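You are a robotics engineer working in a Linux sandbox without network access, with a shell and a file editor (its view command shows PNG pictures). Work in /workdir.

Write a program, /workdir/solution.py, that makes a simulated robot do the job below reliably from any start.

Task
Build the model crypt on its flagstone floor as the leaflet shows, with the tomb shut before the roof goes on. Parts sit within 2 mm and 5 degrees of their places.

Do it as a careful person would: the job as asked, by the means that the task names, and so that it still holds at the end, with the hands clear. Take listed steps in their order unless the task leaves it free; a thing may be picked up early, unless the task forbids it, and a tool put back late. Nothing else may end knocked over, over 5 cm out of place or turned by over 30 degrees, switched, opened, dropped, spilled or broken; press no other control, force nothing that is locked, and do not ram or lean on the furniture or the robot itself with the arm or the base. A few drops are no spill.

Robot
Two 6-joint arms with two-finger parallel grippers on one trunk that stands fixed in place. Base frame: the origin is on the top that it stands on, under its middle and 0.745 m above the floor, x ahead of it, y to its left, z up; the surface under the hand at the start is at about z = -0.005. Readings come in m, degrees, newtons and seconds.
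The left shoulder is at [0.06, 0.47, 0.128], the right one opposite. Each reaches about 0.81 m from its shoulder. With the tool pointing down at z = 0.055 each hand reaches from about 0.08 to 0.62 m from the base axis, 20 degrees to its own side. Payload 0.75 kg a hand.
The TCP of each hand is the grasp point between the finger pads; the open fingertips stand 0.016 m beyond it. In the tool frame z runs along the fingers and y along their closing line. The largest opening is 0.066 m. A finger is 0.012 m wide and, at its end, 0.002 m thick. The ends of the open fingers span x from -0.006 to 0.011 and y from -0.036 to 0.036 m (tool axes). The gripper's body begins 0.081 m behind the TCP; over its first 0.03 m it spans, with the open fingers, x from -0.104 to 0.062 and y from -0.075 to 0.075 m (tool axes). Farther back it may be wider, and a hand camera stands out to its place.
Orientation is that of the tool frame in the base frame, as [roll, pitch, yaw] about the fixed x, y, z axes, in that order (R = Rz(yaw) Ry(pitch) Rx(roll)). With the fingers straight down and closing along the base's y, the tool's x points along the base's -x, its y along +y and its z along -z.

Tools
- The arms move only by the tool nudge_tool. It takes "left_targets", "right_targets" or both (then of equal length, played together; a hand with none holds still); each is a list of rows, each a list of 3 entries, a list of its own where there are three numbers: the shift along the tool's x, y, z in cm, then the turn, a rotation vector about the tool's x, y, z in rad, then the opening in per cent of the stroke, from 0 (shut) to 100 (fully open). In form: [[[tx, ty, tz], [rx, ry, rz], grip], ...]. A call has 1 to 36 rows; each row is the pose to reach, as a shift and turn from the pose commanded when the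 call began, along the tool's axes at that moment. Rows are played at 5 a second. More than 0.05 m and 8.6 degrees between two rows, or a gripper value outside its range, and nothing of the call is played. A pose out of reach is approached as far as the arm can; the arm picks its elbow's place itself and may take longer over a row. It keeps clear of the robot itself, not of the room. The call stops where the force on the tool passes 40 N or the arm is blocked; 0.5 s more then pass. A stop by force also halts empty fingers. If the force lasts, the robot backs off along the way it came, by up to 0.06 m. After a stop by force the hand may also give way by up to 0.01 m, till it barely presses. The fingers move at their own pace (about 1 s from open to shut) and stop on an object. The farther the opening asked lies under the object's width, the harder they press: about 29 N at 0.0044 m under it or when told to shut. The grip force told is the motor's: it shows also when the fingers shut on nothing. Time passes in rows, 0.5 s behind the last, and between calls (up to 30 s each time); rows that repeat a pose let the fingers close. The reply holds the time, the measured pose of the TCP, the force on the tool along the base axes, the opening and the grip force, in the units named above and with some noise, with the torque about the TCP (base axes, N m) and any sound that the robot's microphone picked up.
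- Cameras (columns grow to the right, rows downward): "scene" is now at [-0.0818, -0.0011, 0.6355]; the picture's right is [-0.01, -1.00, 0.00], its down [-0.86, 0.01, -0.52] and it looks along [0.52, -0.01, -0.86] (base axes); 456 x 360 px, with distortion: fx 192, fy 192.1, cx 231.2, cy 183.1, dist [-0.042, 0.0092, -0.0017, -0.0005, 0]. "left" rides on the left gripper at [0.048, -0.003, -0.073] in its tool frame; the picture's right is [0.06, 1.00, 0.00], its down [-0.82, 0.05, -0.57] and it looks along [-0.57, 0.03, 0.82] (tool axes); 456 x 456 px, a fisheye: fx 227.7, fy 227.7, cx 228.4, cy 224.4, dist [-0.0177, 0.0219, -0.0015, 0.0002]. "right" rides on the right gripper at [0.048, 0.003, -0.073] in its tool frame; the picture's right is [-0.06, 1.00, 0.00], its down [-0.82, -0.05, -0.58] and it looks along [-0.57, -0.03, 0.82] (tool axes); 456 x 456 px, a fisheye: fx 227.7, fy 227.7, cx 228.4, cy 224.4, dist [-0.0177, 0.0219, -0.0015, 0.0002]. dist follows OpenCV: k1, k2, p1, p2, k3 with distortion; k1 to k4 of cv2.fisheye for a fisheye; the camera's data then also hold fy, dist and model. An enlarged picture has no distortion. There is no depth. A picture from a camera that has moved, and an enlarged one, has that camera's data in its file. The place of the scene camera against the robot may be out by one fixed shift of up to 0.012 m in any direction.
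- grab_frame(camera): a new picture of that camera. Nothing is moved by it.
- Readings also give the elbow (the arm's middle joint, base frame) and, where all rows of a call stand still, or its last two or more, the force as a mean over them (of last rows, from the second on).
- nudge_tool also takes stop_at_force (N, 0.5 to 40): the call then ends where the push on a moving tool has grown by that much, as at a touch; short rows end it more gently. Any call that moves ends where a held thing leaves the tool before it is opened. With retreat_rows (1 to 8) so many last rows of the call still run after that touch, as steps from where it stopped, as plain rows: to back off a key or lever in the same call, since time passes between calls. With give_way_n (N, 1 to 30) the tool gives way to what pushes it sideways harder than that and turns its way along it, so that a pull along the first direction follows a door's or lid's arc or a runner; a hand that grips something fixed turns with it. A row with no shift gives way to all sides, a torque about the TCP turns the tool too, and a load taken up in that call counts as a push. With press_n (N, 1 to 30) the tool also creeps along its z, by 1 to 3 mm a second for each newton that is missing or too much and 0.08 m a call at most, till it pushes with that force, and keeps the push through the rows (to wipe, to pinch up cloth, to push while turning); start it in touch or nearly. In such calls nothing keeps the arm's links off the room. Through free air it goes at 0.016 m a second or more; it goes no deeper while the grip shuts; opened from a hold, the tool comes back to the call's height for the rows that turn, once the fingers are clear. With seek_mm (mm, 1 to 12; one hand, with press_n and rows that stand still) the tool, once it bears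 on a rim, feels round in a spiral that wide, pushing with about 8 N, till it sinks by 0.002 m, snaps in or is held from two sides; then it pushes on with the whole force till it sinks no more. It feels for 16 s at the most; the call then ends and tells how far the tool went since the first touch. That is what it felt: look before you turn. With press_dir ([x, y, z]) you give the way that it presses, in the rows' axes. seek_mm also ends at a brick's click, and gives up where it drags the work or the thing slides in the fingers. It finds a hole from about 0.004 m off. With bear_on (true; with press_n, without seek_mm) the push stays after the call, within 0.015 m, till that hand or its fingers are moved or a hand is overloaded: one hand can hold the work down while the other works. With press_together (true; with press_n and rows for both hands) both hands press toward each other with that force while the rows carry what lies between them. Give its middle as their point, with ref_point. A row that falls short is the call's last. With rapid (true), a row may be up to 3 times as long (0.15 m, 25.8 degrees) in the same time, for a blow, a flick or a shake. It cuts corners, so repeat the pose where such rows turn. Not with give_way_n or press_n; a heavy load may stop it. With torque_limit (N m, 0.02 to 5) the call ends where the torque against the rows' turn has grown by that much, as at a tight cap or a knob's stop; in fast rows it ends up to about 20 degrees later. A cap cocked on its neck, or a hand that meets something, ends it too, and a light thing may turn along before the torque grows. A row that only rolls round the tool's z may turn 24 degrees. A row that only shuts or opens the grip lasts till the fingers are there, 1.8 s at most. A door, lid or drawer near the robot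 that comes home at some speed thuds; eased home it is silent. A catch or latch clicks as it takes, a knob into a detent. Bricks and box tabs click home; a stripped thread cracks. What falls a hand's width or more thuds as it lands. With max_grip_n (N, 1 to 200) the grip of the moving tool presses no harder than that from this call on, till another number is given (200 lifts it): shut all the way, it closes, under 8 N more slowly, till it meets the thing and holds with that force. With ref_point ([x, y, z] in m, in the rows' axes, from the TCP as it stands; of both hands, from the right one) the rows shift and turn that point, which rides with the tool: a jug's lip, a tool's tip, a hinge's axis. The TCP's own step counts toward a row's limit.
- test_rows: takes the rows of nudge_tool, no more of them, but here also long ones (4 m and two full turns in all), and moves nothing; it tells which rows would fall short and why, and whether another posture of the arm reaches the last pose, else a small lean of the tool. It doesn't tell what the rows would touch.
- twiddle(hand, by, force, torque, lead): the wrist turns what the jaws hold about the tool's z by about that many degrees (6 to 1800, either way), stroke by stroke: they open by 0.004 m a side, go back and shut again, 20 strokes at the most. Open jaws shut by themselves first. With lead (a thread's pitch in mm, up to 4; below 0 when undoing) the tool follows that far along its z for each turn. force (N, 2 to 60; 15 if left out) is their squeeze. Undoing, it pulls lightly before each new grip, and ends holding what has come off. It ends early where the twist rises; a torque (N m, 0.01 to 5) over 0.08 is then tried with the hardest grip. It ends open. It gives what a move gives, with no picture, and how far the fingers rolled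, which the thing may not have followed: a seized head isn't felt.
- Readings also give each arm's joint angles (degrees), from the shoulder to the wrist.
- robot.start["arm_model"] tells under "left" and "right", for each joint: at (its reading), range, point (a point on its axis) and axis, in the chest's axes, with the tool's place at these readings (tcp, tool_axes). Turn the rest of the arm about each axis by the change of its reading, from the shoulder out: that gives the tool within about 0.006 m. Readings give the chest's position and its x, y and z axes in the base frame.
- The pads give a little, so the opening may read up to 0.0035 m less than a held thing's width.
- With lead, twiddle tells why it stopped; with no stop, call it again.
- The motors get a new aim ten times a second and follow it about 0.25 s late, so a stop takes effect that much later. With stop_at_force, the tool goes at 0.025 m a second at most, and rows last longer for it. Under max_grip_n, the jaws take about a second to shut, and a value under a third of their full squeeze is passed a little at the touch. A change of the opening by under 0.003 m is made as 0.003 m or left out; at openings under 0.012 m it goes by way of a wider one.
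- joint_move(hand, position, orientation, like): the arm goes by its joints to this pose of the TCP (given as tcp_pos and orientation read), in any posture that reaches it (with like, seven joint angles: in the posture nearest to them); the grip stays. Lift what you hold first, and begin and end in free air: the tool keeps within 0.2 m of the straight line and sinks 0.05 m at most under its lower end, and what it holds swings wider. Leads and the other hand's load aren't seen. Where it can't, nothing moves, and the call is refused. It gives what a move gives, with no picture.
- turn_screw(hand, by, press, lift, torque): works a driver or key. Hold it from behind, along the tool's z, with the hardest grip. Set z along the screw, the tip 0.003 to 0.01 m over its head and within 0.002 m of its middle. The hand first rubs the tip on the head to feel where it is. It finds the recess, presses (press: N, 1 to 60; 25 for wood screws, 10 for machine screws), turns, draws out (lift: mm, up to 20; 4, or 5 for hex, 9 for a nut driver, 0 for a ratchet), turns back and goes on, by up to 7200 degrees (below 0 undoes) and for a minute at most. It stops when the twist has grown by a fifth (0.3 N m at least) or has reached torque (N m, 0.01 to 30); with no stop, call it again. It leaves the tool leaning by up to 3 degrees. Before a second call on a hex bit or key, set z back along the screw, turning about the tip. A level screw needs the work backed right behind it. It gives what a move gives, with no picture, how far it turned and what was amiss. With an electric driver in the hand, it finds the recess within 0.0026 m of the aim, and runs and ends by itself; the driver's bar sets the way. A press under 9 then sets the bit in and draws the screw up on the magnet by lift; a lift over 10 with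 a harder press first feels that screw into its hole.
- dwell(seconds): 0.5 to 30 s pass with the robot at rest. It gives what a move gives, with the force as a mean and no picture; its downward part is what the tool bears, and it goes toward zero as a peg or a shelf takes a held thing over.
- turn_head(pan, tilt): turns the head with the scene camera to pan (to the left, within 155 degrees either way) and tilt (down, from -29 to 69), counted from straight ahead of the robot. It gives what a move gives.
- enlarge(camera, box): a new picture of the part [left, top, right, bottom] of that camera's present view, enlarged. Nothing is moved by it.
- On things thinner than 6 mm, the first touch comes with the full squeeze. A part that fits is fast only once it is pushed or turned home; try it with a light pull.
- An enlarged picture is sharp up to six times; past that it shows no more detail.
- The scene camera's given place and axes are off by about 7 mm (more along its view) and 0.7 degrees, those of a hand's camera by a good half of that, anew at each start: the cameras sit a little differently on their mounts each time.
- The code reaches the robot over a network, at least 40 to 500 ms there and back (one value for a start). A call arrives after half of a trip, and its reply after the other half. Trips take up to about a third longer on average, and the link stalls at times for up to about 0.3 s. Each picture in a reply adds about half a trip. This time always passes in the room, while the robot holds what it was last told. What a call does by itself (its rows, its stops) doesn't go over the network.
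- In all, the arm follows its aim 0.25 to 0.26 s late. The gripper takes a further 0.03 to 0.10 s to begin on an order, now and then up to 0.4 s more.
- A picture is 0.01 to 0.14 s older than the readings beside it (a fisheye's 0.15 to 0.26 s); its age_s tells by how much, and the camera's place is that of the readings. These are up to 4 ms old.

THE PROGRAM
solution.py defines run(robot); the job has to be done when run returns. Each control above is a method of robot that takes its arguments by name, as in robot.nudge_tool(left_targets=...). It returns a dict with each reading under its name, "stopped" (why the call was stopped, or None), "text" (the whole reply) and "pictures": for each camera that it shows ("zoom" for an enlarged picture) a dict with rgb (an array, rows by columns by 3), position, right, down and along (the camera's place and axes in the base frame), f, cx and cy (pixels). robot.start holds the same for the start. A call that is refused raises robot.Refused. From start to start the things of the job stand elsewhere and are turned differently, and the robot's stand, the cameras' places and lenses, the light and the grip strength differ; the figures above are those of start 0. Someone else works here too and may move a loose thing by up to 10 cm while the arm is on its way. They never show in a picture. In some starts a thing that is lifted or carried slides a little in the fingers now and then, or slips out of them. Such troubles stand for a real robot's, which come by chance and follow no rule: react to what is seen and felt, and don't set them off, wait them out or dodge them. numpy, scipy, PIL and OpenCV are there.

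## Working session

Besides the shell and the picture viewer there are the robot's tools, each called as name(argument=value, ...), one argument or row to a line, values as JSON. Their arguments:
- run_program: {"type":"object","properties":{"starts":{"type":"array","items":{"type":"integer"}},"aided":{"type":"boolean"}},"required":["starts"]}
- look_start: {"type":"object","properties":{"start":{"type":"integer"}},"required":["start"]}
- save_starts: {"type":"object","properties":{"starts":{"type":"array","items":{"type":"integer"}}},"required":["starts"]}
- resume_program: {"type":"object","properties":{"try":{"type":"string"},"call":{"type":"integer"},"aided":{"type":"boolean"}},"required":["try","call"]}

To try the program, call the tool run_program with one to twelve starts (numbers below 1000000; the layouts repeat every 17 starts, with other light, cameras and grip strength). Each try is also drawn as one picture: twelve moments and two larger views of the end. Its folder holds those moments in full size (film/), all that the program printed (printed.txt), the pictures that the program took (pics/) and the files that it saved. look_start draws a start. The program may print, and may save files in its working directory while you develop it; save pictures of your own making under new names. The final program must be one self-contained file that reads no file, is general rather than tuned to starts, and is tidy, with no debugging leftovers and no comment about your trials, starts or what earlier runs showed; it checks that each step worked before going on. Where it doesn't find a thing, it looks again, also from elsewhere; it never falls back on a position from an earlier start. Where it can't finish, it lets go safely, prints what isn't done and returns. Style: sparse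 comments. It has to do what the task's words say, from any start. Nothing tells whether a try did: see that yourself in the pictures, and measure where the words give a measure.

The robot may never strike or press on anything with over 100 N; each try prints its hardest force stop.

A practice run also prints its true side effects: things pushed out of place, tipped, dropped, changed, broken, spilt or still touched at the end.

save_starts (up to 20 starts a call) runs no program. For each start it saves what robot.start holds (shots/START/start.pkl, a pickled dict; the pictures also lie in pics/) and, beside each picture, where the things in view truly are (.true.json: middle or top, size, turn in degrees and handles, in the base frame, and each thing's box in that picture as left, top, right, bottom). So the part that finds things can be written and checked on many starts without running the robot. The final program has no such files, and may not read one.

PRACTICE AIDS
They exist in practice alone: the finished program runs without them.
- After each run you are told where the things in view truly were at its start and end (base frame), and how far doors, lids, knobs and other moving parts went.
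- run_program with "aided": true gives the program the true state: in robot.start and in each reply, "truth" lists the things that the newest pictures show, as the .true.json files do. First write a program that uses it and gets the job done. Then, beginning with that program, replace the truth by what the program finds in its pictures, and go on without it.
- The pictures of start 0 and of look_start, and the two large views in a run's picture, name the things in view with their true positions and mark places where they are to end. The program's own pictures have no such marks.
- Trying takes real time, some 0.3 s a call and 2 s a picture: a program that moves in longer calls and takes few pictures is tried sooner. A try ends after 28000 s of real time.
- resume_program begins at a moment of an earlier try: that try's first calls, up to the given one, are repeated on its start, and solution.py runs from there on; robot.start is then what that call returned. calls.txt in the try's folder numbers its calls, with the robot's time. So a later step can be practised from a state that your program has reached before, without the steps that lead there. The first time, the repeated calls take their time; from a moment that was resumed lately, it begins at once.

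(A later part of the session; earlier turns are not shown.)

```bash
cd /workdir && cat src/d_parts.py src/d_parts2.py
```

```text
# ---------------------------------------------------------------- the kit

SIDES = (-1, 1)
OPENINGS = {"plain wall": None, "window wall": (10, 18), "barred wall": (18, 9), "door wall": (13.5, 0)}


def joint(shape, a, b, normal, width=0.9):
    across = unit(np.cross(normal, np.subtract(b, a)))
    for e in SIDES:
        shape.edge(a + e * across * width / 2, b + e * across * width / 2, normal, dark=-e * across, style=FINE)


def floor_shape():
    s = Shape().box((-110, 110), (-70, 70), (-16, 0), colour="stone")
    s.box((22, 58), (-80, -70), (-16, -6.5), colour="sand")
    for i, j in itertools.product(range(-5, 6), range(-3, 4)):
        s.patch(oblong(18.5, 18.3, 0.3, (i * 19.636, j * 19.43)), inside=-1, style=FINE)
    s.edges = [e for e in s.edges if abs(abs(e[0] + e[3]) / 2 - 0.04) > 0.0112
               or abs(e[1] + e[4]) / 2 > (0.021 if e[0] < 0 else 0.0108)]
    for at in itertools.product((-80, 0, 80), (-40, 40)):
        s.patch(oblong(11.1, 11.1, 0.3, at), inside=1, colour="dark")
    s.patch(oblong(27.6, 47.6, 0.3, (-40, 0)), inside=1)
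    s.patch(circle(16.75, 0.3, (40, 0)), inside=1)
    return s.done()


def tomb_shape():
    s = Shape().loft(oblong(23, 43, 0), oblong(26, 46, 2), oblong(26, 46, 20), colour="stone")
    s.patch(oblong(18, 38, 20), inside=1)
    return s.done()


def lid_shape():
    s = Shape().loft(oblong(28, 48, 7), oblong(28, 48, 15), oblong(19, 39, 18), colour="stone")
    s.loft(oblong(14, 34, 0), oblong(17, 37, 2), oblong(17, 37, 7), skip=(2,), colour="stone")
    s.patch([(6, 0, 18), (0, 14.7, 18), (-6, 0, 18), (0, -14.7, 18)], inside=1, colour="gold")
    return s.done()


def well_shape():
    rings = circle(14.8, 0), circle(16.07, 1.5), circle(16.07, 21), circle(15, 22)
    s = Shape().loft(*rings, smooth=True, colour="stone")
    s.patch(circle(11.9, 22), inside=1, colour="water")
    return s.done()


def pillar_shape():
    s = Shape().box((-6, 6), (-6, 6), (0, 56), lines=False, colour="sand")
    for x, y in itertools.product(SIDES, SIDES):
        s.box((x * 3.07, x * 9.92), (y * 3.07, y * 9.92), (0, 56), colour="sand")
    for R in (rz(k * math.pi / 2) for k in range(4)):
        for e, z in zip(SIDES, (0, 56)):
            s.edge(R @ (6, -3.07, z), R @ (6, 3.07, z), R @ EX, e * EZ)
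            s.edge(R @ (6, e * 3.07, 0), R @ (6, e * 3.07, 56), R @ EX)
            for course in (14, 28, 42):
                joint(s, R @ (10, e * 3.07, course), R @ (10, e * 10, course), R @ EX, 0.5)
    s.loft(oblong(8, 8, -7), oblong(10, 10, -5.5), oblong(10, 10, 0), skip=(2,), colour="sand")
    return s.loft(circle(4, 56, n=12), circle(4, 61, n=12), circle(3, 63, n=12), smooth=True, colour="sand").done()


def wall_shape(opening=None, gap=0):
    """opening: half width and sill. gap: half width of a strip whose look is not known."""
    half, sill = opening or (gap, 0)
    s = Shape().box((-29.2, 29.2), (-4.85, 4.85), (0.4, 54), colour="stone")
    for e in SIDES:
        tongue = [oblong(3, 2.8, 0, (e * 30.7, 0))] + [oblong(4.2, 5.2, z, (e * 31.3, 0)) for z in (2.5, 54)]
        s.loft(*tongue, colour="stone")
        if opening:
            s.patch(upright((-half, half), (sill, 45), e * 4.85), e * EY, colour="any")
            s.patch(upright((-half - 3, half + 3), (45, 50), e * 5), e * EY, colour="sand")
        for z, side in itertools.product(range(0, 54, 9), SIDES):
            start = (half + 3 * bool(opening)) * (z >= sill)
            if z:
                joint(s, (side * start, e * 4.85, z), (side * 29.2, e * 4.85, z), e * EY)
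            for x in (0, 15) if z % 18 else (7.5, 22.5):
                if x >= start and x + side > 0:
                    joint(s, (side * x, e * 4.85, z + 1), (side * x, e * 4.85, z + 8), e * EY)
    for x in (-15, 0, 15):
        joint(s, (x, -4.85, 54), (x, 4.85, 54), EZ, 1.4)
    return s.done()


def roof_shape():
    s = Shape().box((-52, 52), (-52, 52), (0, 10), colour="stone")
    for i, j in itertools.product(range(-2, 3), repeat=2):
        s.patch(oblong(19.5, 19.5, 10, (i * 20.5, j * 20.5)), inside=-1, style=FINE)
    s.edges = [e for e in s.edges if not (abs(e[0] + e[3]) < 0.025 and abs(abs(e[1] + e[4]) - 0.082) < 0.004)]
    for y in (-40, 40):
        s.patch(oblong(57.6, 13.4, 10, (0, y)), inside=1)
        for x in (-40, 40):
            s.patch(circle(4.8, 10, (x, y), 12), inside=1, colour="dark")
    return s.loft(oblong(22, 22, 10), oblong(22, 22, 28), oblong(0.2, 0.2, 33), colour="sand").done()


def battlement_shape():
    s = Shape().loft(oblong(53.6, 9.6, 0), oblong(56, 12, 2.4), oblong(56, 12, 16), colour="stone")
    for x in (-22, 0, 22):
        s.box((x - 6, x + 6), (-6, 6), (16, 24), colour="stone")
    return s.done()


def brazier_shape():
    s = Shape().loft(circle(10.15, 0), circle(10.15, 17.5), smooth=True, skip=(1,), colour="dark")
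    s.loft(circle(11, 17.5), circle(11, 22.5), smooth=True, skip=(0,), colour="dark")
    s.patch(circle(4.8, 0, n=12), -EZ, inside=1)
    rings = [circle(r, z, n=8) for r, z in ((5, 22.5), (6.2, 30.7), (0.2, 35.7))]
    return s.loft(*rings, lines=False, colour="flame").done()


def rack_shape(size, hole, places, style=CREASE):
    s = Shape().loft(oblong(*size, 0), oblong(*size, 14), colour="sand")
    for at in places:
        s.patch(oblong(*hole, 14, at), inside=1, style=style)
    return s.done()


def leaflet_shape():
    s = Shape()
    rings = [oblong(6, 440, z, (0.36 * z, 0)) for z in range(0, 281, 20)]
    for pair in zip(rings, rings[1:]):
        s.loft(*pair, lines=False)
    return s.done()


def trunk_shape():
    s = Shape().loft(circle(60, 0), circle(60, 25)).loft(circle(42, 0), circle(42, 600))
    for y in (-470, 470):
        s.box((-150, 167), (y - 110, y + 110), (0, 3)).box((-150, 138), (y - 76, y + 76), (0, 88))
        s.loft(circle(70, 0, (60, y)), circle(70, 170, (60, y)))
    return s.done()


HAND_BOXES = (((-25, 25), (-76, 76), (-111, -81)), ((-32, 32), (-50, 50), (-150, -111)),
              ((34, 63), (-18, 18), (-100, -59)), ((-104, -25), (-25, 25), (-140, -93)),
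              ((-113, -104), (-25, 25), (-135, -108)), ((-35, 35), (-35, 35), (-235, -150)))


def hand_shape():
    s = Shape().box((-23, 23), (-40, 40), (-81, -49))
    for box in HAND_BOXES:
        s.box(*box)
    return s.done()


def finger_shape(width):
    s = Shape()
    for e in SIDES:
        def at(x, y, z):
            return x, e * (width / MM / 2 + y), z

        tip = [at(0.5, 0, 16), at(10.5, 0, 16), at(10.5, 1.8, 16), at(0.5, 1.8, 16)]
        s.loft(tip, [at(-23, 6.5, -49), at(23, 6.5, -49), at(23, 31, -49), at(-23, 31, -49)], lines=False)
        s.edge(tip[0], tip[1], -EZ, dark=e * EY)
        s.edge(tip[0], at(-16.1, 4.6, -30), -EZ, dark=e * EY)
        s.edge(tip[2], at(15.6, 13.5, -10), -EZ, dark=-EX)
    return s.done()


UP = np.eye(3)
ON_SIDE, ON_END, ON_TOP = rx(math.pi / 2), ry(math.pi / 2), rx(math.pi)


class Kind:
    """A sort of thing.

    fold: how often it repeats in a turn about z. rests: how it can lie. twin: a pose that looks much alike.
    holds: where fingers can pinch it, as axis, point and width in mm, the best first.
    hollows: sockets and slots as x, y, half length, half width and bottom in mm.
    drawn: the share of its lines that its shape has.
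    """

    def __init__(self, name, shape, count, fold, rests=(UP,), holds=(), twin=None, hollows=None, drawn=0.9):
        self.name, self.shape, self.count, self.fold, self.drawn = name, shape, count, fold, drawn
        self.rests, self.holds, self.twin, self.hollows = rests, holds, twin, hollows
        self.turns = np.array([pose(R=rz(2 * math.pi * k / fold)) for k in range(fold)])

    def spun(self, R, step):
        """R turned about the vertical in steps of so many degrees, as far as that makes a difference."""
        return [rz(yaw * DEG) @ R for yaw in np.arange(0, 360 / (self.fold if abs(R[2, 2]) > 0.99 else 1), step)]

    def twins(self, T):
        likely = self.twin is not None and (T @ self.twin)[2, 2] > min(R[2, 2] for R in self.rests) - 0.8
        return [np.eye(4)] + [self.twin] * int(likely)

    def levelled(self, T):
        """T turned about the thing's middle until it stands or lies flat."""
        ups = [e * axis for axis in UP for e in SIDES] + [unit(T[2, :3] * (1, 1, 0))] * (self.fold == ROUND)
        up = T[:3, :3] @ max(ups, key=lambda u: T[2, :3] @ u)
        return self.turned(T, unit(np.cross(up, EZ)) * math.acos(min(up[2], 1)))

    def turned(self, T, turn):
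        return pose(apply(T, self.shape.middle), rot(turn) @ T[:3, :3]) @ pose(-self.shape.middle)

    def nearest(self, T, like):
        """Of the poses that are the same as T, the one nearest to like."""
        return max(T @ self.turns, key=lambda X: np.sum(X[:3, :3] * like[:3, :3]))


SOCKETS = list(itertools.product((-80, 0, 80), (-40, 40)))
RACK_SOCKETS = list(itertools.product((-52, 0, 52), (-27.5, 27.5)))
RACK_SLOTS = [(0, -50), (0, 0), (0, 50)]
ROUND = 24

FLOOR = Kind("floor", floor_shape(), 1, 1, twin=pose(R=rz(math.pi)), hollows=[(*at, 8, 8, -7) for at in SOCKETS])
LEAFLET = Kind("leaflet", leaflet_shape(), 1, 1)
PILLAR_RACK = Kind("pillar rack", rack_shape((156, 100), (12, 12), RACK_SOCKETS), 1, 2,
                   hollows=[(*at, 11, 11, 7) for at in RACK_SOCKETS])
WALL_RACK = Kind("wall rack", rack_shape((96, 145), (69.5, 11.5), RACK_SLOTS, FINE), 2, 2,
                 hollows=[(*at, 41, 12, 6) for at in RACK_SLOTS])
TOMB = Kind("tomb", tomb_shape(), 1, 2, (UP, ON_END, ON_SIDE, ON_TOP), [(EX, (0, 0, 12), 26), (EY, (0, 0, 12), 46)],
            pose((0, 0, 0.02), ON_TOP), drawn=0.75)
LID = Kind("lid", lid_shape(), 1, 2, (UP, ON_END, ON_SIDE, ON_TOP), [(EX, (0, 0, 12), 28), (EY, (0, 0, 12), 48)],
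           drawn=0.95)
WELL = Kind("well", well_shape(), 1, ROUND, (UP, ON_SIDE, ON_TOP), [(EY, (0, 0, 13), 32)], pose((0, 0, 0.022), ON_TOP))
PILLAR = Kind("pillar", pillar_shape(), 6, 4, (ON_SIDE, UP), [(EY, (0, 0, z), 20) for z in (37, 27, 47)],
              pose((0, 0, 0.056), ON_TOP))
WALL = Kind("wall", wall_shape(gap=21), 6, 2, (UP, ON_SIDE, ON_END),
            [(EY, (x, 0, 45), 10) for x in (0, -16, 16)]
            + [(e * EZ, (x, 0, 27), 54) for x in (0, -14, 14) for e in SIDES], pose((0, 0, 0.054), ON_TOP), drawn=0.55)
ROOF = Kind("roof", roof_shape(), 1, 2, holds=[(EX, (0, 0, 18), 22), (EY, (0, 0, 18), 22)],
            twin=pose(R=rz(math.pi / 2)), hollows=[(0, y, 31, 9, 6) for y in (-40, 40)])
BATTLEMENT = Kind("battlement", battlement_shape(), 2, 2, (UP, ON_SIDE, ON_TOP, ON_END),
                  [(EY, (0, 0, 13), 12), (EX, (0, 0, 13), 56)], drawn=0.65)
BRAZIER = Kind("brazier", brazier_shape(), 2, ROUND, (UP, ON_SIDE),
               [(EY, (0, 0, 14), 21.5), (EY, (0, 0, 8), 20.5), (EY, (0, 0, 4), 20.5)], drawn=0.35)
PARTS = (ROOF, WALL, BATTLEMENT, TOMB, LID, WELL, BRAZIER, PILLAR)
TRUNK, HAND_BODY = trunk_shape(), hand_shape()
WALL_SHAPES = {name: wall_shape(opening) for name, opening in OPENINGS.items()}


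class Thing:
    """A thing at the pose T. goal is set while it sits in its place; certain, once it was seen from close by."""

    def __init__(self, kind, T):
        self.kind, self.shape, self.name, self.T = kind, kind.shape, kind.name, T
        self.score, self.goal, self.tries, self.certain = 0.0, None, 0, False

    @property
    def middle(self):
        return apply(self.T, self.shape.middle)


class Goal:
    """A part's place on the floor, and how far above it the part first engages.

    hosts: the places that guide it. locks: the places whose parts can't come out once it is in.
    """

    def __init__(self, name, at, entry, hosts=(), turn=0):
        self.name, self.entry, self.hosts, self.locks = name, entry * MM, hosts, list(hosts)
        self.T = pose(np.multiply(at, MM), rz(turn * DEG))


def leaflet_steps():
    """The floor's x runs from the tomb to the well, and its doorstep is at -y."""
    tomb = Goal("tomb", (-40, 0, -4), 4.3)
    pillars = {at: Goal("pillar", (*at, 0), 7.3) for at in SOCKETS}

    def around(*at):
        return [goal for socket, goal in pillars.items() if math.dist(socket, at) < 60]

    def wall(name, x, y):
        return Goal(name + " wall", (x, y, 0), 56, around(x, y), 0 if y else 90)

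    walls = [[wall("plain", -40, 40), wall("window", 40, 40)],
             [wall("window", -80, 0), wall("plain", 80, 0)],
             [wall("barred", -40, -40), wall("door", 40, -40)]]
    lid, roof = Goal("lid", (-40, 0, 9), 7, [tomb]), Goal("roof", (-40, 0, 56), 7, around(-40, 0))
    roof.locks += [tomb, lid] + [pair[0] for pair in walls]
    return [[tomb, Goal("well", (40, 0, -4), 4.3)], [lid], list(pillars.values()), *walls, [roof],
            [Goal("battlement", (-40, y, 62), 4, [roof]) for y in (-40, 40)],
            [Goal("brazier", (80, y, 56), 7, around(80, y)) for y in (-40, 40)]]


STEPS = leaflet_steps()
GOALS = sum(STEPS, [])
```

```bash
cd /workdir && cat src/g_arm.py; cat dev/pv.py
```

```text
# ---------------------------------------------------------------- arms

STROKE = 0.066
OUT_OF_REACH = "out of reach"


def pixels(lens, T, pts):
    """Where the points show in the whole picture of the camera that stands at T."""
    p = apply(inv(T), pts)
    radius = np.maximum(norm(p[:, :2]), 1e-9)
    angle = np.arctan2(radius, p[:, 2])
    r = angle if lens["model"] == "fisheye" else np.tan(np.minimum(angle, 1.1))
    r = r * (1 + lens["dist"][0] * r ** 2 + lens["dist"][1] * r ** 4)
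    return p[:, :2] * (lens["f"] * r / radius)[:, None] + (lens["cx"], lens["cy"])


def enlarge(robot, camera, lens, middle, share):
    size = np.array(lens["rgb"].shape[1::-1])
    low = np.clip(middle - size * share / 2, 0, size * (1 - share))
    box = [int(round(n)) for n in np.r_[low, low + size * share]]
    return robot.enlarge(camera=camera, box=box)["pictures"]["zoom"]


class Head:
    """The scene camera; fix corrects its given pose."""

    def __init__(self, robot, pan=0):
        robot.turn_head(pan=pan, tilt=58)
        robot.dwell(seconds=0.5)
        self.robot, self.fix = robot, np.eye(4)
        self.lens = robot.grab_frame(camera="scene")["pictures"]["scene"]
        self.given = View(self.lens).T

    @property
    def camera(self):
        return self.fix @ self.given

    def look(self, pts):
        """A picture of the points, from as many enlargements as that takes."""
        uv = pixels(self.lens, self.camera, pts)
        stride = np.array(self.lens["rgb"].shape[1::-1]) / 6.6
        corner = uv.min(0) - -np.ptp(uv, axis=0) % stride / 2
        middles = corner + (np.unique((uv - corner) // stride, axis=0) + 0.5) * stride
        view = View(stitch([enlarge(self.robot, "scene", self.lens, middle, 1 / 5.8) for middle in middles]))
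        view.T = self.fix @ view.T
        return view


class Arm:
    """One arm. fix holds its calibration: base pose, joint offsets, camera mount, and sag under load.

    hold is the pose of the held thing in the tool's frame. bias is added to the aim of fine moves.
    Once it has struck something the arm is wary, and moves slowly.
    """

    PRIOR = np.r_[[10 * MM] * 3, np.array([0.15, 0.15, 0.6, 1.2, 1.2, 1.2, 2.5, 2, 2.2]) * DEG,
                  [3.5 * MM] * 3, [0.3 * DEG] * 3, np.array([0.6, 0.6, 0.3, 0.3]) * DEG]

    def __init__(self, robot, side):
        self.robot, self.side = robot, side
        self.lens = robot.start["pictures"][side]
        self.learnt, self.bias = np.zeros((2, 6)), np.zeros(6)
        self.aim, self.opening, self.halt, self.wary = None, STROKE, "", False
        self.held, self.hold = None, None
        self.unlearn()
        self.read(robot.start)
        self.mount = inv(fk(side, self.q)) @ View(self.lens).T

    def read(self, reply):
        R = Rotation.from_euler("xyz", reply[self.side + "_orientation"], degrees=True).as_matrix()
        sign = -1 if self.side == "left" else 1
        q = np.delete(reply[self.side + "_joint angles"], 2) * DEG * (sign, 1, 1, sign, 1, sign)
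        weight = np.array([1e4] * 3 + [600] * 3)
        J = jacobian(self.side, q) * weight[:, None]
        miss = delta(fk(self.side, q), pose(reply[self.side + "_tcp_pos"], R)) * weight
        self.q = q + np.linalg.solve(J.T @ J + np.eye(6) * 600 ** 2, J.T @ miss)
        self.width, self.reply = reply[self.side + "_gripper_width"], reply

    @property
    def shut(self):
        return self.width < 4 * MM

    # calibration

    def unlearn(self):
        self.fix, self.doubt, self.sightings, self.tips = np.zeros(len(self.PRIOR)), np.diag(self.PRIOR), [], np.eye(4)

    @property
    def calibrated(self):
        return len(self.sightings) >= 5

    def levers(self, q):
        """Measures of the weight that the shoulder, elbow, forearm and wrist bear."""
        elbow, wrist, T = chain(self.side, q)
        out = rz(q[0])[:, 0]
        near, far = (elbow - SHOULDER[self.side]) @ out, (wrist + 0.07 * T[:3, 2] - SHOULDER[self.side]) @ out
        return np.r_[far + 0.8 * near, far - near, np.cross(T[:3, 2], EZ) @ jacobian(self.side, q)[3:, 3:5]]

    def offsets(self, q):
        return self.fix[6:12] + np.r_[0, self.fix[18:] * self.levers(q), 0]

    @property
    def base(self):
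        return moved(np.eye(4), self.fix[:6])

    @property
    def eye(self):
        return moved(self.mount, self.fix[12:18])

    @property
    def camera(self):
        return self.flange(self.q) @ self.eye

    @property
    def T(self):
        return self.tool(self.q)

    def flange(self, q):
        return self.base @ fk(self.side, q + self.offsets(q))

    def tool(self, q):
        return self.flange(q) @ self.tips

    def joints(self, T):
        """The readings at which the fingers truly stand at T; for many poses, without the share of the load."""
        q = ik(self.side, inv(self.base) @ T @ inv(self.tips))
        return q - (self.fix[6:12] if q.ndim > 1 else self.offsets(q - self.fix[6:12]))

    def influence(self, q, point):
        """How each calibration value moves a point that rides with the camera."""
        T = self.flange(q)
        J = carried(jacobian(self.side, q + self.offsets(q)), point - T[:3, 3])
        mount = carried(np.kron(np.eye(2), T[:3, :3]), point - apply(T, self.eye[:3, 3]))
        return np.c_[carried(np.eye(6), point), J, mount, J[:, 1:5] * self.levers(q)]

    def uncertainty(self, point):
        return np.c_[1.5 * self.influence(self.q, point) @ self.doubt, spread(0.5, 0.2)]

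    def learn(self, view, seen, known, L):
        """Calibrates on a thing that stands at known and was seen at seen, with the spread L."""
        self.sightings.append((view.q, inv(view.T) @ seen, known, inv(compact(np.c_[L, spread(0.25, 0.08)]))))
        for step in range(4):
            H, b = np.diag(self.PRIOR ** -2), -self.fix / self.PRIOR ** 2
            for q, relative, known, W in self.sightings:
                guess = self.flange(q) @ self.eye @ relative
                J, miss = W @ self.influence(q, guess[:3, 3]), W @ delta(guess, known)
                trust = 1 / (1 + miss @ miss / 25) if step else 1
                H, b = H + trust * J.T @ J, b + trust * J.T @ miss
            self.fix = self.fix + np.linalg.solve(H, b)
        self.doubt = root(inv(H))

    def look(self, pts):
        uv = pixels(self.lens, self.camera, pts)
        share = np.clip(np.ptp(uv, axis=0).max() / len(self.lens["rgb"]), 1 / 6, 0.62)
        view = View(enlarge(self.robot, self.side, self.lens, (uv.min(0) + uv.max(0)) / 2, share))
        miss = delta(fk(self.side, self.q), view.T @ inv(self.mount))
        self.q = view.q = self.q + np.linalg.lstsq(jacobian(self.side, self.q), miss, rcond=0.01)[0]
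        view.T = self.camera
        return view

    def find_tips(self):
        view = self.look(apply(self.T, [(0.01, -0.045, 0.02), (-0.01, 0.045, -0.01)]))
        fit = Fit(finger_shape(self.width), self.T, spread(2.5, 0.2), [(view, ())])
        note('tips', fit.score, (inv(self.T) @ fit.T)[:3, 3] / MM, self.fix[:18] / np.r_[U, [DEG] * 6, U])  #dev
        if fit.score > 0.5:
            self.tips = self.tips @ pose((inv(self.T) @ fit.T)[:3, 3])

    # motion

    def band(self, q):
        """How far each joint stands from its aim while it turns up (first row) or down (second row)."""
        shoulder, elbow = self.levers(q)[:2]
        return self.learnt + DEG * np.array([[-0.25, 0.1 + 0.6 * shoulder, 0.45 * elbow, -0.2, -0.04, -0.3],
                                             [0.25, 0.3 + 2.5 * shoulder, 0.2 + 2.7 * elbow, 0.2, 0.22, 0.3]])

    def send(self, aims, opening):
        for i in range(0, len(aims), 36):
            start, self.aim = self.commanded(), None
            steps = [inv(fk(self.side, start)) @ fk(self.side, a) for a in aims[i:i + 36]]
            before = (self.q, start)  #dev
            self.nudge([(S[:3, 3], rotvec(S[:3, :3])) for S in steps], opening)
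            moves(self, before, aims[i:i + 36])  #dev
            if self.halt:
                raise Trouble("the arm stopped: " + self.halt)
            self.aim = aims[i + len(steps) - 1]

    def nudge(self, steps, opening):
        grip = float(np.clip(100 * opening / STROKE, 0, 100))
        rows = [[(shift * 100).tolist(), turn.tolist(), grip] for shift, turn in steps]
        self.read(self.robot.nudge_tool(**{self.side + "_targets": rows}))
        self.opening = opening
        self.halt = self.reply["stopped"] or (OUT_OF_REACH if OUT_OF_REACH in self.reply["text"] else "")
        self.wary |= "force" in self.halt

    def back_off(self):
        """Rises a little after a halt, when the commanded pose is known only roughly."""
        up = fk(self.side, self.q)[2, :3]
        self.nudge([(up * k * 0.01, 0 * up) for k in (1, 2, 3, 4)], self.opening)

    def commanded(self):
        """The joints' aim, from which rows count. If it isn't known, one is set at which the arm stays put."""
        if self.aim is None:
            aim = self.q - self.band(self.q).mean(0)
            T = fk(self.side, aim)
            angles = Rotation.from_matrix(T[:3, :3]).as_euler("xyz", degrees=True)
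            self.read(self.robot.joint_move(hand=self.side, position=T[:3, 3].tolist(), orientation=angles.tolist(),
                                            like=list(self.reply[self.side + "_joint angles"])))
            self.aim = aim
        return self.aim

    def follow(self, path, pace=0.03, opening=None, wait=0, rest=1):
        """Moves through the joint readings in path, by about pace per row, allowing for friction and sag."""
        knots, pace = np.array([self.q] + list(path)), min(pace, 0.012) if self.wary else pace
        steps = [jacobian(self.side, (a + b) / 2) @ (b - a) for a, b in zip(knots, knots[1:])]
        cost = np.r_[0, np.cumsum([max(norm(d[:3]) / pace, norm(d[3:]) / (6.5 * DEG), 1e-6) for d in steps])]
        cost += np.r_[0, np.cumsum(np.abs(np.diff(knots, axis=0)).max(1))] / (60 * DEG)
        at = np.linspace(0, cost[-1], math.ceil(cost[-1]) + 1)
        if len(at) > 3:
            at = np.r_[0, at[1] * 0.35, at[1:-1], at[-1] - at[1] * 0.3, at[-1]]
        qs = np.array([np.interp(at, cost, column) for column in knots.T]).T
        way, aims = np.zeros(6), []
        for a, b in zip(qs, qs[1:]):
            way = np.clip(way + (b - a) / (0.05 * DEG), -1, 1)
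            low, high = self.band(b)
            aims.append(b - (low + high) / 2 + way * (high - low) / 2)
        aims = [self.commanded()] * wait + aims + aims[-1:] * rest
        self.send(self.in_short_steps(aims), self.opening if opening is None else opening)
        return way * (np.abs(qs[-1] - qs[max(len(qs) - 4, 0)]) > 0.25 * DEG)

    def in_short_steps(self, aims):
        done, todo = [self.commanded()], aims[::-1]
        while todo:
            d = delta(fk(self.side, done[-1]), fk(self.side, todo[-1]))
            if norm(d[:3]) > 0.046 or norm(d[3:]) > 8 * DEG:
                todo.append((done[-1] + todo[-1]) / 2)
            else:
                done.append(todo.pop())
        return done[1:]

    def travel(self, path, **how):
        """A move through free air, from which the friction of the joints is learnt."""
        way = self.follow(path, **how)
        miss = np.clip(self.q - self.aim - self.band(self.q), -0.4 * DEG, 0.4 * DEG)
        self.learnt += 0.12 * miss * [way > 0.9, way < -0.9]

    def line(self, A, B):
        steps = np.linspace(0, 1, 2 + int(norm(A[:3, 3] - B[:3, 3]) / 0.01))[1:]
        path = np.array([self.joints(blend(A, B, t)) for t in steps])
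        low = self.joints(min(A, B, key=lambda T: T[2, 3]))
        return list(np.clip(low + wrap(path - low), *LIMITS))

    def rise(self, height, pace=0.01):
        self.travel(self.line(self.T, shifted(self.T, height * EZ)), pace=pace)

    def grip(self, opening, rows=4):
        self.send([self.commanded()] * rows, opening)
"""pv.py run from to [cols] [size]: pictures of a clean run by clock"""
from lib import *
import json
def calls(run): return {int(l.split()[0]):(float(l.split()[1]),l.split()[3]) for l in open(f'/workdir/runs/{run}/calls.txt')}
def pic(run,n):
    n=dict(zip([k for k,c in calls(run).items() if c[1]=='enlarge'],sorted(int(os.path.basename(p).split('_')[0]) for p in glob.glob(f'/workdir/runs/{run}/pics/*zoom.png'))))[n]
    d=json.load(open(f'/workdir/runs/{run}/pics/{n:03d}_zoom.json')); d['rgb']=cv2.imread(f'/workdir/runs/{run}/pics/{n:03d}_zoom.png')[...,::-1]; return d
if __name__=='__main__':
    run=sys.argv[1]; C=calls(run); ims=[]; cols=int((sys.argv[4:] or [6])[0]); size=int((sys.argv[5:] or [300])[0])
    for n,(t,name) in C.items():
        if name=='enlarge' and float(sys.argv[2])<=t<=float(sys.argv[3]):
            im=pic(run,n)['rgb']
            if im.shape[0]!=im.shape[1] and not os.environ.get('ALL'): continue
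            im=cv2.resize(im,(size,size),interpolation=cv2.INTER_AREA); cv2.putText(im,'%d %.0fs'%(n,t),(3,18),0,.6,(255,255,0),2); ims.append(im)
    print(len(ims)); show(ims[::max(1,-(-len(ims)//(6*cols)))],cols)
```

```bash
cd /workdir && head -3 runs/045_start158/calls.txt | cut -c1-300; grep -n -i "reach" runs/045_start158/calls.txt runs/045_start159/calls.txt | cut -c1-600; grep -n joint_move runs/045_start158/calls.txt runs/045_start159/calls.txt | cut -c1-400; ls runs/045_start158; for s in 152 153 154 155 156 157 158 159 160 161; do tail -1 runs/045_start$s/calls.txt | cut -c1-40; done
```

```text
1 1.2 s turn_head
2 2.4 s dwell
3 2.7 s grab_frame
runs/045_start158/calls.txt:4:4 3.9 s joint_move
runs/045_start158/calls.txt:6:6 10.3 s joint_move
runs/045_start158/calls.txt:636:636 1064.0 s joint_move
runs/045_start159/calls.txt:4:4 3.2 s joint_move
runs/045_start159/calls.txt:6:6 9.3 s joint_move
runs/045_start159/calls.txt:240:240 372.0 s joint_move
calls.txt
film
film.png
pics
printed.txt
solution.py
644 1188.7 s nudge_tool
560 909.7 s nudge_tool
1004 1794.7 s nudge_tool
597 973.2 s nudge_tool
605 1033.8 s nudge_tool
616 1129.4 s nudge_tool
702 1178.1 s nudge_tool
611 858.5 s nudge_tool
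563 1041.3 s nudge_tool
635 1105.1 s nudge_tool
```

```bash
cd /workdir && cat src/h_plan.py
```

```text
# ---------------------------------------------------------------- planning

# How far the fingers open beyond a part, how many mm their tips and the rest of the hand keep clear, and the cost.
Tier = collections.namedtuple("Tier", "gap tips hand cost")
TIERS = [Tier(8 * MM, 4, 12, 0.0), Tier(5 * MM, 2, 7, 0.7), Tier(2.5 * MM, 0, 2, 3.0)]
MARGINS = (0, 2, 4, 7, 12, 20)
TIP = np.array([5.5, 0, 16]) * MM


def hand_points():
    """Points on the gripper: place, the side that they move to as it opens, whether they face outward."""
    rows = []
    for z, side, outer in itertools.product((16, 13, 10, 6, 1, -5, -12, -20, -29, -39, -49, -60, -71), SIDES, (0, 1)):
        low, high, y = (np.interp(z, (-49, -20, 16), values) for values in
                        ((-23, -12.5, 0.5), (23, 17.5, 10.5), (31, 18, 2) if outer else (6.5, 3.6, 0)))
        rows += [(x, side * y, z, side, outer) for x in np.linspace(low, high, 3)]
    for box in HAND_BOXES:
        grid = np.array(list(itertools.product(*[np.linspace(a, b, 2 + (b - a) // 19) for a, b in box])))
        rows += [(*p, 0, 0) for p in grid[np.any((grid == grid[0]) | (grid == grid[-1]), 1)]]
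    return np.array(rows) * (MM, MM, MM, 1, 1)


HAND_POINTS = hand_points()


def hand_at(poses, widths, gap):
    """The gripper's points at each pose, with the fingers' backs a gap farther out than the width asks."""
    apart = HAND_POINTS[:, 3] * (np.reshape(widths, (-1, 1)) / 2 + gap * HAND_POINTS[:, 4])
    return (HAND_POINTS[:, :3] + apart[..., None] * EY) @ poses[:, :3, :3].transpose(0, 2, 1) + poses[:, None, :3, 3]


def grasps_of(kind):
    """The tool's poses in the thing's frame, their widths and their costs."""
    found = []
    for (rank, (axis, point, width)), angle in itertools.product(enumerate(kind.holds), range(0, 360, 10)):
        R = np.c_[np.roll(axis, 1), axis, np.cross(np.roll(axis, 1), axis)] @ ry(angle * DEG)
        for depth, cost in ((3, 0), (-1, 0.7), (-5, 2)):
            G = pose(np.multiply(point, MM), R) @ pose(EZ * depth * MM - TIP)
            hand = HAND_POINTS[:, :3] + EY * HAND_POINTS[:, 3:4] * (width / 2 + 1.5) * MM
            pinched = apply(G, [TIP - 3.5 * MM * EZ])[0]
            on_part = np.all((kind.shape.low < pinched) & (pinched < kind.shape.high))
            if on_part and kind.shape.distance(apply(G, hand)).min() > 0:
                found.append((G, width * MM, cost + 0.4 * min(rank, 2)))
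    return [np.array(column) for column in zip(*found)]


GRASPS = {kind: grasps_of(kind) for kind in PARTS}


class Terrain:
    """The height of everything on the bench in mm, widened by each of the margins."""

    LOW, SIZE = np.array([-0.25, -0.8, TABLE]), np.array([1050, 1600])

    def __init__(self, bench, without=()):
        solids = [apply(t.T, corners) for t in bench.things if t not in without for corners in t.shape.corners]
        solids += [corners + EZ * TABLE for corners in TRUNK.corners]
        solids.append(apply(bench.mat, oblong(*2 * bench.mat_half, 0)))
        top = np.zeros(self.SIZE, np.uint8)
        for pts in sorted(solids, key=lambda p: p[:, 2].max()):
            cells = np.round((pts - self.LOW) / MM).astype(np.int32)
            cv2.fillConvexPoly(top, cv2.convexHull(cells[:, [1, 0]]), int(np.clip(cells[:, 2].max(), 0, 255)))
        discs = [cv2.getStructuringElement(cv2.MORPH_ELLIPSE, (2 * m + 1, 2 * m + 1)) for m in MARGINS]
        self.maps, self.failures = np.array([cv2.dilate(top, disc) for disc in discs]), bench.failures

    def height(self, pts, margin):
        cells = np.clip(((pts[..., :2] - self.LOW[:2]) / MM + 0.5).astype(int), 0, self.SIZE - 1)
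        top = self.maps[np.searchsorted(MARGINS, margin), cells[..., 0], cells[..., 1]]
        return TABLE + top * MM + 0.05 * (top == 255)

    def slack(self, poses, widths, tips=0, hand=0, gap=0):
        """How far the hand could sink from each pose before it comes nearer to something than these margins."""
        bulky = HAND_POINTS[:, 2] < -10 * MM
        pts = hand_at(poses, widths, gap)
        room = pts[..., 2] - self.height(pts, np.where(bulky, hand, tips))
        return (room - MM * np.where(bulky, hand, tips / 2)).min(1)

    def tiers(self, poses, widths):
        """For each pose the first tier at which the hand is clear, or one past the last."""
        found, widths = np.zeros(len(poses), int), np.broadcast_to(widths, len(poses))
        for k, tier in enumerate(TIERS):
            which = np.flatnonzero(found == k)
            found[which] += self.slack(poses[which], widths[which], tier.tips, tier.hand, tier.gap) < 0
        return found

    def misgivings(self, poses):
        """The cost of each pose for being like one that did not work."""
        return sum(cost * np.maximum(1 - norm(norm((poses - T) * (1, 1, 1, 15))), 0) for T, cost in self.failures)

    def spots(self, radius):
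        """Level, empty places between the arms, the roomiest first."""
        top = self.maps[0, ::4, ::4]
        step = cv2.morphologyEx(top, cv2.MORPH_GRADIENT, np.ones((3, 3)))
        level, room = (4 * MM * cv2.distanceTransform(mask.astype(np.uint8), cv2.DIST_L2, 5)
                       for mask in (step == 0, top < (MAT - TABLE) / MM + 2))
        xy = np.indices(top.shape).transpose(1, 2, 0) * 4 * MM + self.LOW[:2]
        worth = np.minimum(room, 0.09) + 0.04 - 0.1 * np.abs(xy[..., 1])
        worth *= (level > radius + 0.006) & (room > radius + 0.012) & np.all(np.abs(xy - (0.28, 0)) < (0.21, 0.33), -1)
        found = []
        while worth.max() > 0 and len(found) < 7:
            cell = np.unravel_index(worth.argmax(), worth.shape)
            found.append(np.r_[xy[cell], TABLE + top[cell] * MM])
            worth *= norm(xy - xy[cell]) > 0.08
        return found


def base_room(arm, poses, widths):
    """How far the hand stays from the box round its arm's base, which the robot doesn't let it enter."""
    room = np.ones(len(poses))
    near = norm(poses[:, :2, 3] - SHOULDER[arm.side][:2]) < 0.24
    if near.any():
        aims = np.array([fk(arm.side, q - arm.band(q).mean(0)) for q in arm.joints(poses[near])])
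        pts = hand_at(aims, np.broadcast_to(widths, near.shape)[near], TIERS[0].gap) - SHOULDER[arm.side] * EY
        room[near] = norm(np.maximum(np.abs(pts) - (0.162, 0.093, 0.082), 0)).min(1)
    return room


def strain(arm, poses, widths):
    """The cost of an arm's posture at tool poses from which it must be able to rise."""
    low, high = arm.joints(poses), arm.joints(shifted(poses, 0.07 * EZ))
    room = np.minimum(np.minimum(low, high) - LIMITS[0], LIMITS[1] - np.maximum(low, high)) / DEG
    wrist = poses[:, :3, 3] - HAND * poses[:, :3, 2] - SHOULDER[arm.side]
    fine = (room.min(1) > 0) & (room[:, 2] > 6) & (np.abs(low - high).max(1) < 0.9) & (wrist[:, 2] > 0)
    cost = np.sum(np.maximum(1 - room / (5, 5, 27, 15, 8, 15), 0) ** 2 * (1, 1, 4, 1, 1, 1), 1)
    cost += 2 * np.maximum(1 - norm(wrist[:, :2]) / 0.2, 0) + 0.06 * (low[:, 5] ** 2 + low[:, 3] ** 2)
    clear = base_room(arm, poses[fine], np.broadcast_to(widths, len(poses))[fine])
    cost[fine] += np.interp(clear / MM, (0.5, 3, 9), (5, 2, 0), left=np.inf)
    return np.where(fine, cost, np.inf)


class Placement:
    """A thing at the pose T, and the cost of each grasp of it there by each arm."""

    def __init__(self, kind, T, arms, terrain, extra=0.0):
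        G, widths, _ = GRASPS[kind]
        self.poses, self.extra = T @ kind.turns, extra
        tools = self.poses[:, None] @ G
        steep = (tools[..., 2, 2] < -0.3) & (np.abs(tools[..., 2, 1]) < (0.2 if kind.fold == ROUND else 0.6))
        tools, widths = tools[steep], np.broadcast_to(widths, steep.shape)[steep]
        slant = 2.5 * (1 + tools[:, 2, 2]) ** 2 + 2 * np.abs(tools[:, 2, 1])
        cost = np.array([strain(arm, tools, widths) for arm in arms]) + slant + terrain.misgivings(tools)
        near = np.isfinite(cost).any(0)
        cost[:, near] += np.take([tier.cost for tier in TIERS] + [np.inf], terrain.tiers(tools[near], widths[near]))
        table = np.full((len(arms),) + steep.shape, np.inf)
        table[:, steep] = cost
        self.cost, self.turn = table.min(1), table.argmin(1)


class Leg:
    """The best way to carry a thing between two placements in one grasp G; frees is a part that it makes room for."""

    def __init__(self, thing, arms, start, end):
        G, widths, costs = GRASPS[thing.kind]
        total = start.cost + costs + end.cost + end.extra
        a, k = np.unravel_index(total.argmin(), total.shape)
        self.thing, self.arm, self.G, self.width, self.cost = thing, arms[a], G[k], widths[k], total[a, k]
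        self.start, self.end = start.poses[start.turn[a, k]], end.poses[end.turn[a, k]]
        self.goal = self.frees = None


def free_places(kind, terrain):
    """The poses in which a thing can be put down on the bench, each with a cost."""
    for spot, (rank, rest) in itertools.product(terrain.spots(kind.shape.radius), enumerate(kind.rests)):
        for R in kind.spun(rest, 30):
            T = pose(R=R)
            foot = np.r_[apply(T, kind.shape.middle)[:2], apply(T, kind.shape.vertices)[:, 2].min()]
            yield shifted(T, spot - foot), 2.5 + 1.5 * min(rank, 1)


def stopovers(kind, arms, terrain):
    return [Placement(kind, T, arms, terrain, cost) for T, cost in free_places(kind, terrain)]


def way_down(arm, terrain):
    """A free place for the held part, and the tool pose that lets go there, tipped or raised to keep the hand clear."""
    kind, options = arm.held.kind, []
    for (T, cost), turn, tip in itertools.product(free_places(kind, terrain), kind.turns, (0, 15, 30, 45)):
        place = T @ turn
        tipped = kind.turned(place, unit(np.cross(EZ, place[:3, :3] @ arm.hold[2, :3])) * tip * DEG)
        ground, foot = (apply(X, kind.shape.vertices)[:, 2].min() for X in (place, tipped))
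        options.append((place, shifted(tipped, EZ * (ground - foot)) @ inv(arm.hold), cost + tip / 5))
    if not options:
        raise Trouble("there is no free place for the " + arm.held.name)
    places, tools, costs = map(np.array, zip(*options))
    costs += strain(arm, tools, arm.width) + 4 * tools[:, 2, 2] + terrain.misgivings(tools)
    tier, near = TIERS[1], np.argsort(costs)[:2000]
    lifts = np.maximum(-terrain.slack(tools[near], arm.width, tier.tips, tier.hand, tier.gap), 0)
    k = np.argmin(costs[near] + 250 * lifts)
    return places[near[k]], shifted(tools[near[k]], EZ * lifts[k])


def first_leg(thing, arms, terrain, start, end):
    """The first leg of the cheapest way from start to end, by way of the table where that is better."""
    ends = [end]
    if Leg(thing, arms, start, end).cost > 3:
        ends += stopovers(thing.kind, arms, terrain)
        costs, extras = np.array([p.cost for p in ends]), np.array([p.extra for p in ends])
        onward = np.where(extras, np.inf, 0)
        for _ in range(3):
            best = (costs + onward[:, None, None]).min(0) + GRASPS[thing.kind][2]
            onward = np.minimum(onward, extras + (costs + best).min((1, 2)))
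        for placement, value in zip(ends, onward):
            placement.extra = value
    legs = [Leg(thing, arms, start, placement) for placement in ends]
    leg = min(legs, key=lambda x: x.cost)
    return leg, leg is legs[0]


def leg_aside(bench, arms, thing):
    terrain = Terrain(bench, [thing])
    start = Placement(thing.kind, thing.T, arms, terrain)
    return min((Leg(thing, arms, start, end) for end in stopovers(thing.kind, arms, terrain)), key=lambda x: x.cost)


def hindrances(bench, arms, stuck):
    """The parts that might be taken away to let the fingers reach a part, the most promising first."""
    def freed_by(others):
        return np.isfinite(Placement(stuck.kind, stuck.T, arms, Terrain(bench, [stuck, *others])).cost).any()

    def gap(thing):
        return thing.shape.distance(apply(inv(thing.T) @ stuck.T, stuck.shape.marks(4 * MM)[:, PLACE])).min()

    if not freed_by([]):
        movable = [t for t in bench.things if t.kind.holds and t is not stuck and t.tries < 3 and not bench.locked(t)]
        near = sorted((t for t in movable if gap(t) < 0.03), key=lambda t: gap(t) + bool(t.goal))[:7]
        for count in (1, 2, 3):
            yield from itertools.chain(*filter(freed_by, itertools.combinations(near, count)))
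        yield from near


def legs_toward(bench, arms, goals, loose):
    """Matches loose parts to the goals, and gives the first move for each, the most urgent first."""
    parts = [t for t in loose if t.name in [goal.name for goal in goals]]
    table, options = np.full((len(parts), len(goals)), 100.0), {}
    for i, thing in enumerate(parts):
        terrain = Terrain(bench, [thing])
        start = Placement(thing.kind, thing.T, arms, terrain)
        for j, goal in enumerate(goals):
            if goal.name == thing.name:
                end = Placement(thing.kind, bench.floor.T @ goal.T, arms, terrain)
                far = norm(thing.T[:3, 3] - end.poses[0, :3, 3])
                table[i, j] = min(Leg(thing, arms, start, end).cost, 4.5) + far - 20 * (far < 0.03)
                options[i, j] = (terrain, start, end)

    def urgency(pair):
        return 10 * np.minimum(options[pair][2].cost, 5).mean() - table[pair]

    for i, j in sorted(filter(options.get, zip(*linear_sum_assignment(table))), key=urgency, reverse=True):
        leg, direct = first_leg(parts[i], arms, *options[i, j])
        leg.goal = goals[j] if direct else None
        yield leg


def legs_freeing(bench, arms, parts):
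    for stuck in parts:
        for thing in hindrances(bench, arms, stuck):
            leg = leg_aside(bench, arms, thing)
            leg.frees = stuck
            yield leg


def useful_legs(bench, arms, goals):
    """Moves that clear the floor, bring a part to one of the goals, free such a part, or uncover a lost one."""
    names, later = [goal.name for goal in goals], GOALS[GOALS.index(goals[-1]):]
    loose = [t for t in bench.things if t.kind.holds and not t.goal]
    strays, parts = list(filter(bench.on_floor, loose)), [t for t in loose if t.name in names]
    yield from legs_toward(bench, arms, goals, strays)
    yield from (leg_aside(bench, arms, thing) for thing in strays)
    yield from legs_freeing(bench, arms, strays)
    yield from legs_toward(bench, arms, goals, parts)
    yield from legs_freeing(bench, arms, parts)
    bench.mistakes += parts
    for lost, thing in itertools.product(bench.lost, loose + [t for t in bench.things if t.goal in later]):
        near = norm((thing.middle - lost.middle)[:2]) < (0.05 if thing.goal else 0.075)
        if near and lost.name in names and not parts and not bench.locked(thing):
            yield leg_aside(bench, arms, thing)


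def next_leg(bench, arms, goals):
    for leg in useful_legs(bench, arms, goals):
        if np.isfinite(leg.cost):
            return leg
    raise Trouble("no way is found to the " + " or the ".join(sorted({goal.name for goal in goals})))


def route(arm, T, terrain):
    """Joint readings that lead up, across and down to the tool pose T, drawing the arm in where it has to."""
    load = apply(arm.hold, thinned(arm.held.shape.marks(6 * MM)[:, PLACE], 400)) if arm.held else TIP[None]
    start, tried = arm.T, []
    lowest = min(start[2, 3], T[2, 3]) + 0.025 if arm.held else 0.115
    for level, tuck in sorted(itertools.product(lowest + np.arange(0, 0.22, 0.015), (0, 10, 20, 35)),
                              key=lambda way: way[0] + way[1] / 150):
        a, b = (shifted(X, EZ * max(level - X[2, 3], 0)) for X in (start, T))
        up, down = arm.line(start, a), arm.line(T, b)[::-1] + arm.line(T, T)
        t = np.linspace(0, 1, 4 + int(np.abs((up[-1] - down[0]) * (3, 3, 2, 1, 1, 0.6)).max() / (5 * DEG)))[:, None]
        across = up[-1] + t * (down[0] - up[-1]) + (1 - (2 * t - 1) ** 4) * (0, -1, 1, 0, 0, 0) * tuck * DEG
        across = np.clip(across, *LIMITS)
        poses = np.array([arm.tool(q) for q in across])
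        pts = load @ poses[:, :3, :3].transpose(0, 2, 1) + poses[:, None, :3, 3]
        risk = 0
        for margin, weight in ((20, 1), (7, 10)):
            room = np.minimum(terrain.slack(poses, arm.width if arm.held else STROKE, margin, margin),
                              (pts[..., 2] - terrain.height(pts, margin)).min(1) - margin * MM)
            risk += weight * np.clip(-room, 0, 0.02).sum()
        tried.append((risk + 0.001 * len(tried), up + list(across[1:-1]) + down))
        if not risk:
            return tried[-1][1]
    note('route is tight', 1e3 * min(x[0] for x in tried), int(np.argmin([x[0] for x in tried])))  #dev
    return min(tried, key=lambda x: x[0])[1]
```

```bash
cd /workdir/dev && sed -n 625,640p ../runs/045_start158/calls.txt | tr '\n' ';'; echo; sed -n 228,243p ../runs/045_start159/calls.txt | tr '\n' ';'; python3 pv.py 045_start158 1030 1064 4 300 && cp ../pics/a.png ../pics/b.png 2>/dev/null; ls pics ../pics 2>/dev/null | head
```

```text
625 1042.9 s enlarge;626 1043.5 s enlarge;627 1045.2 s nudge_tool;628 1046.2 s nudge_tool;629 1048.2 s nudge_tool;630 1050.6 s nudge_tool;631 1050.8 s enlarge;632 1058.2 s nudge_tool;633 1058.6 s enlarge;634 1061.4 s nudge_tool;635 1063.0 s nudge_tool;636 1064.0 s joint_move;637 1069.0 s nudge_tool;638 1069.3 s enlarge;639 1069.7 s enlarge;640 1070.0 s enlarge;
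228 355.4 s enlarge;229 357.0 s nudge_tool;230 357.1 s enlarge;231 357.4 s enlarge;232 357.5 s enlarge;233 359.0 s nudge_tool;234 359.8 s nudge_tool;235 361.4 s nudge_tool;236 363.6 s nudge_tool;237 363.7 s enlarge;238 369.7 s nudge_tool;239 371.1 s nudge_tool;240 372.0 s joint_move;241 379.6 s nudge_tool;242 379.7 s enlarge;243 379.9 s enlarge;6
../pics:
a.png
all0.png
all1.png
b.png
```

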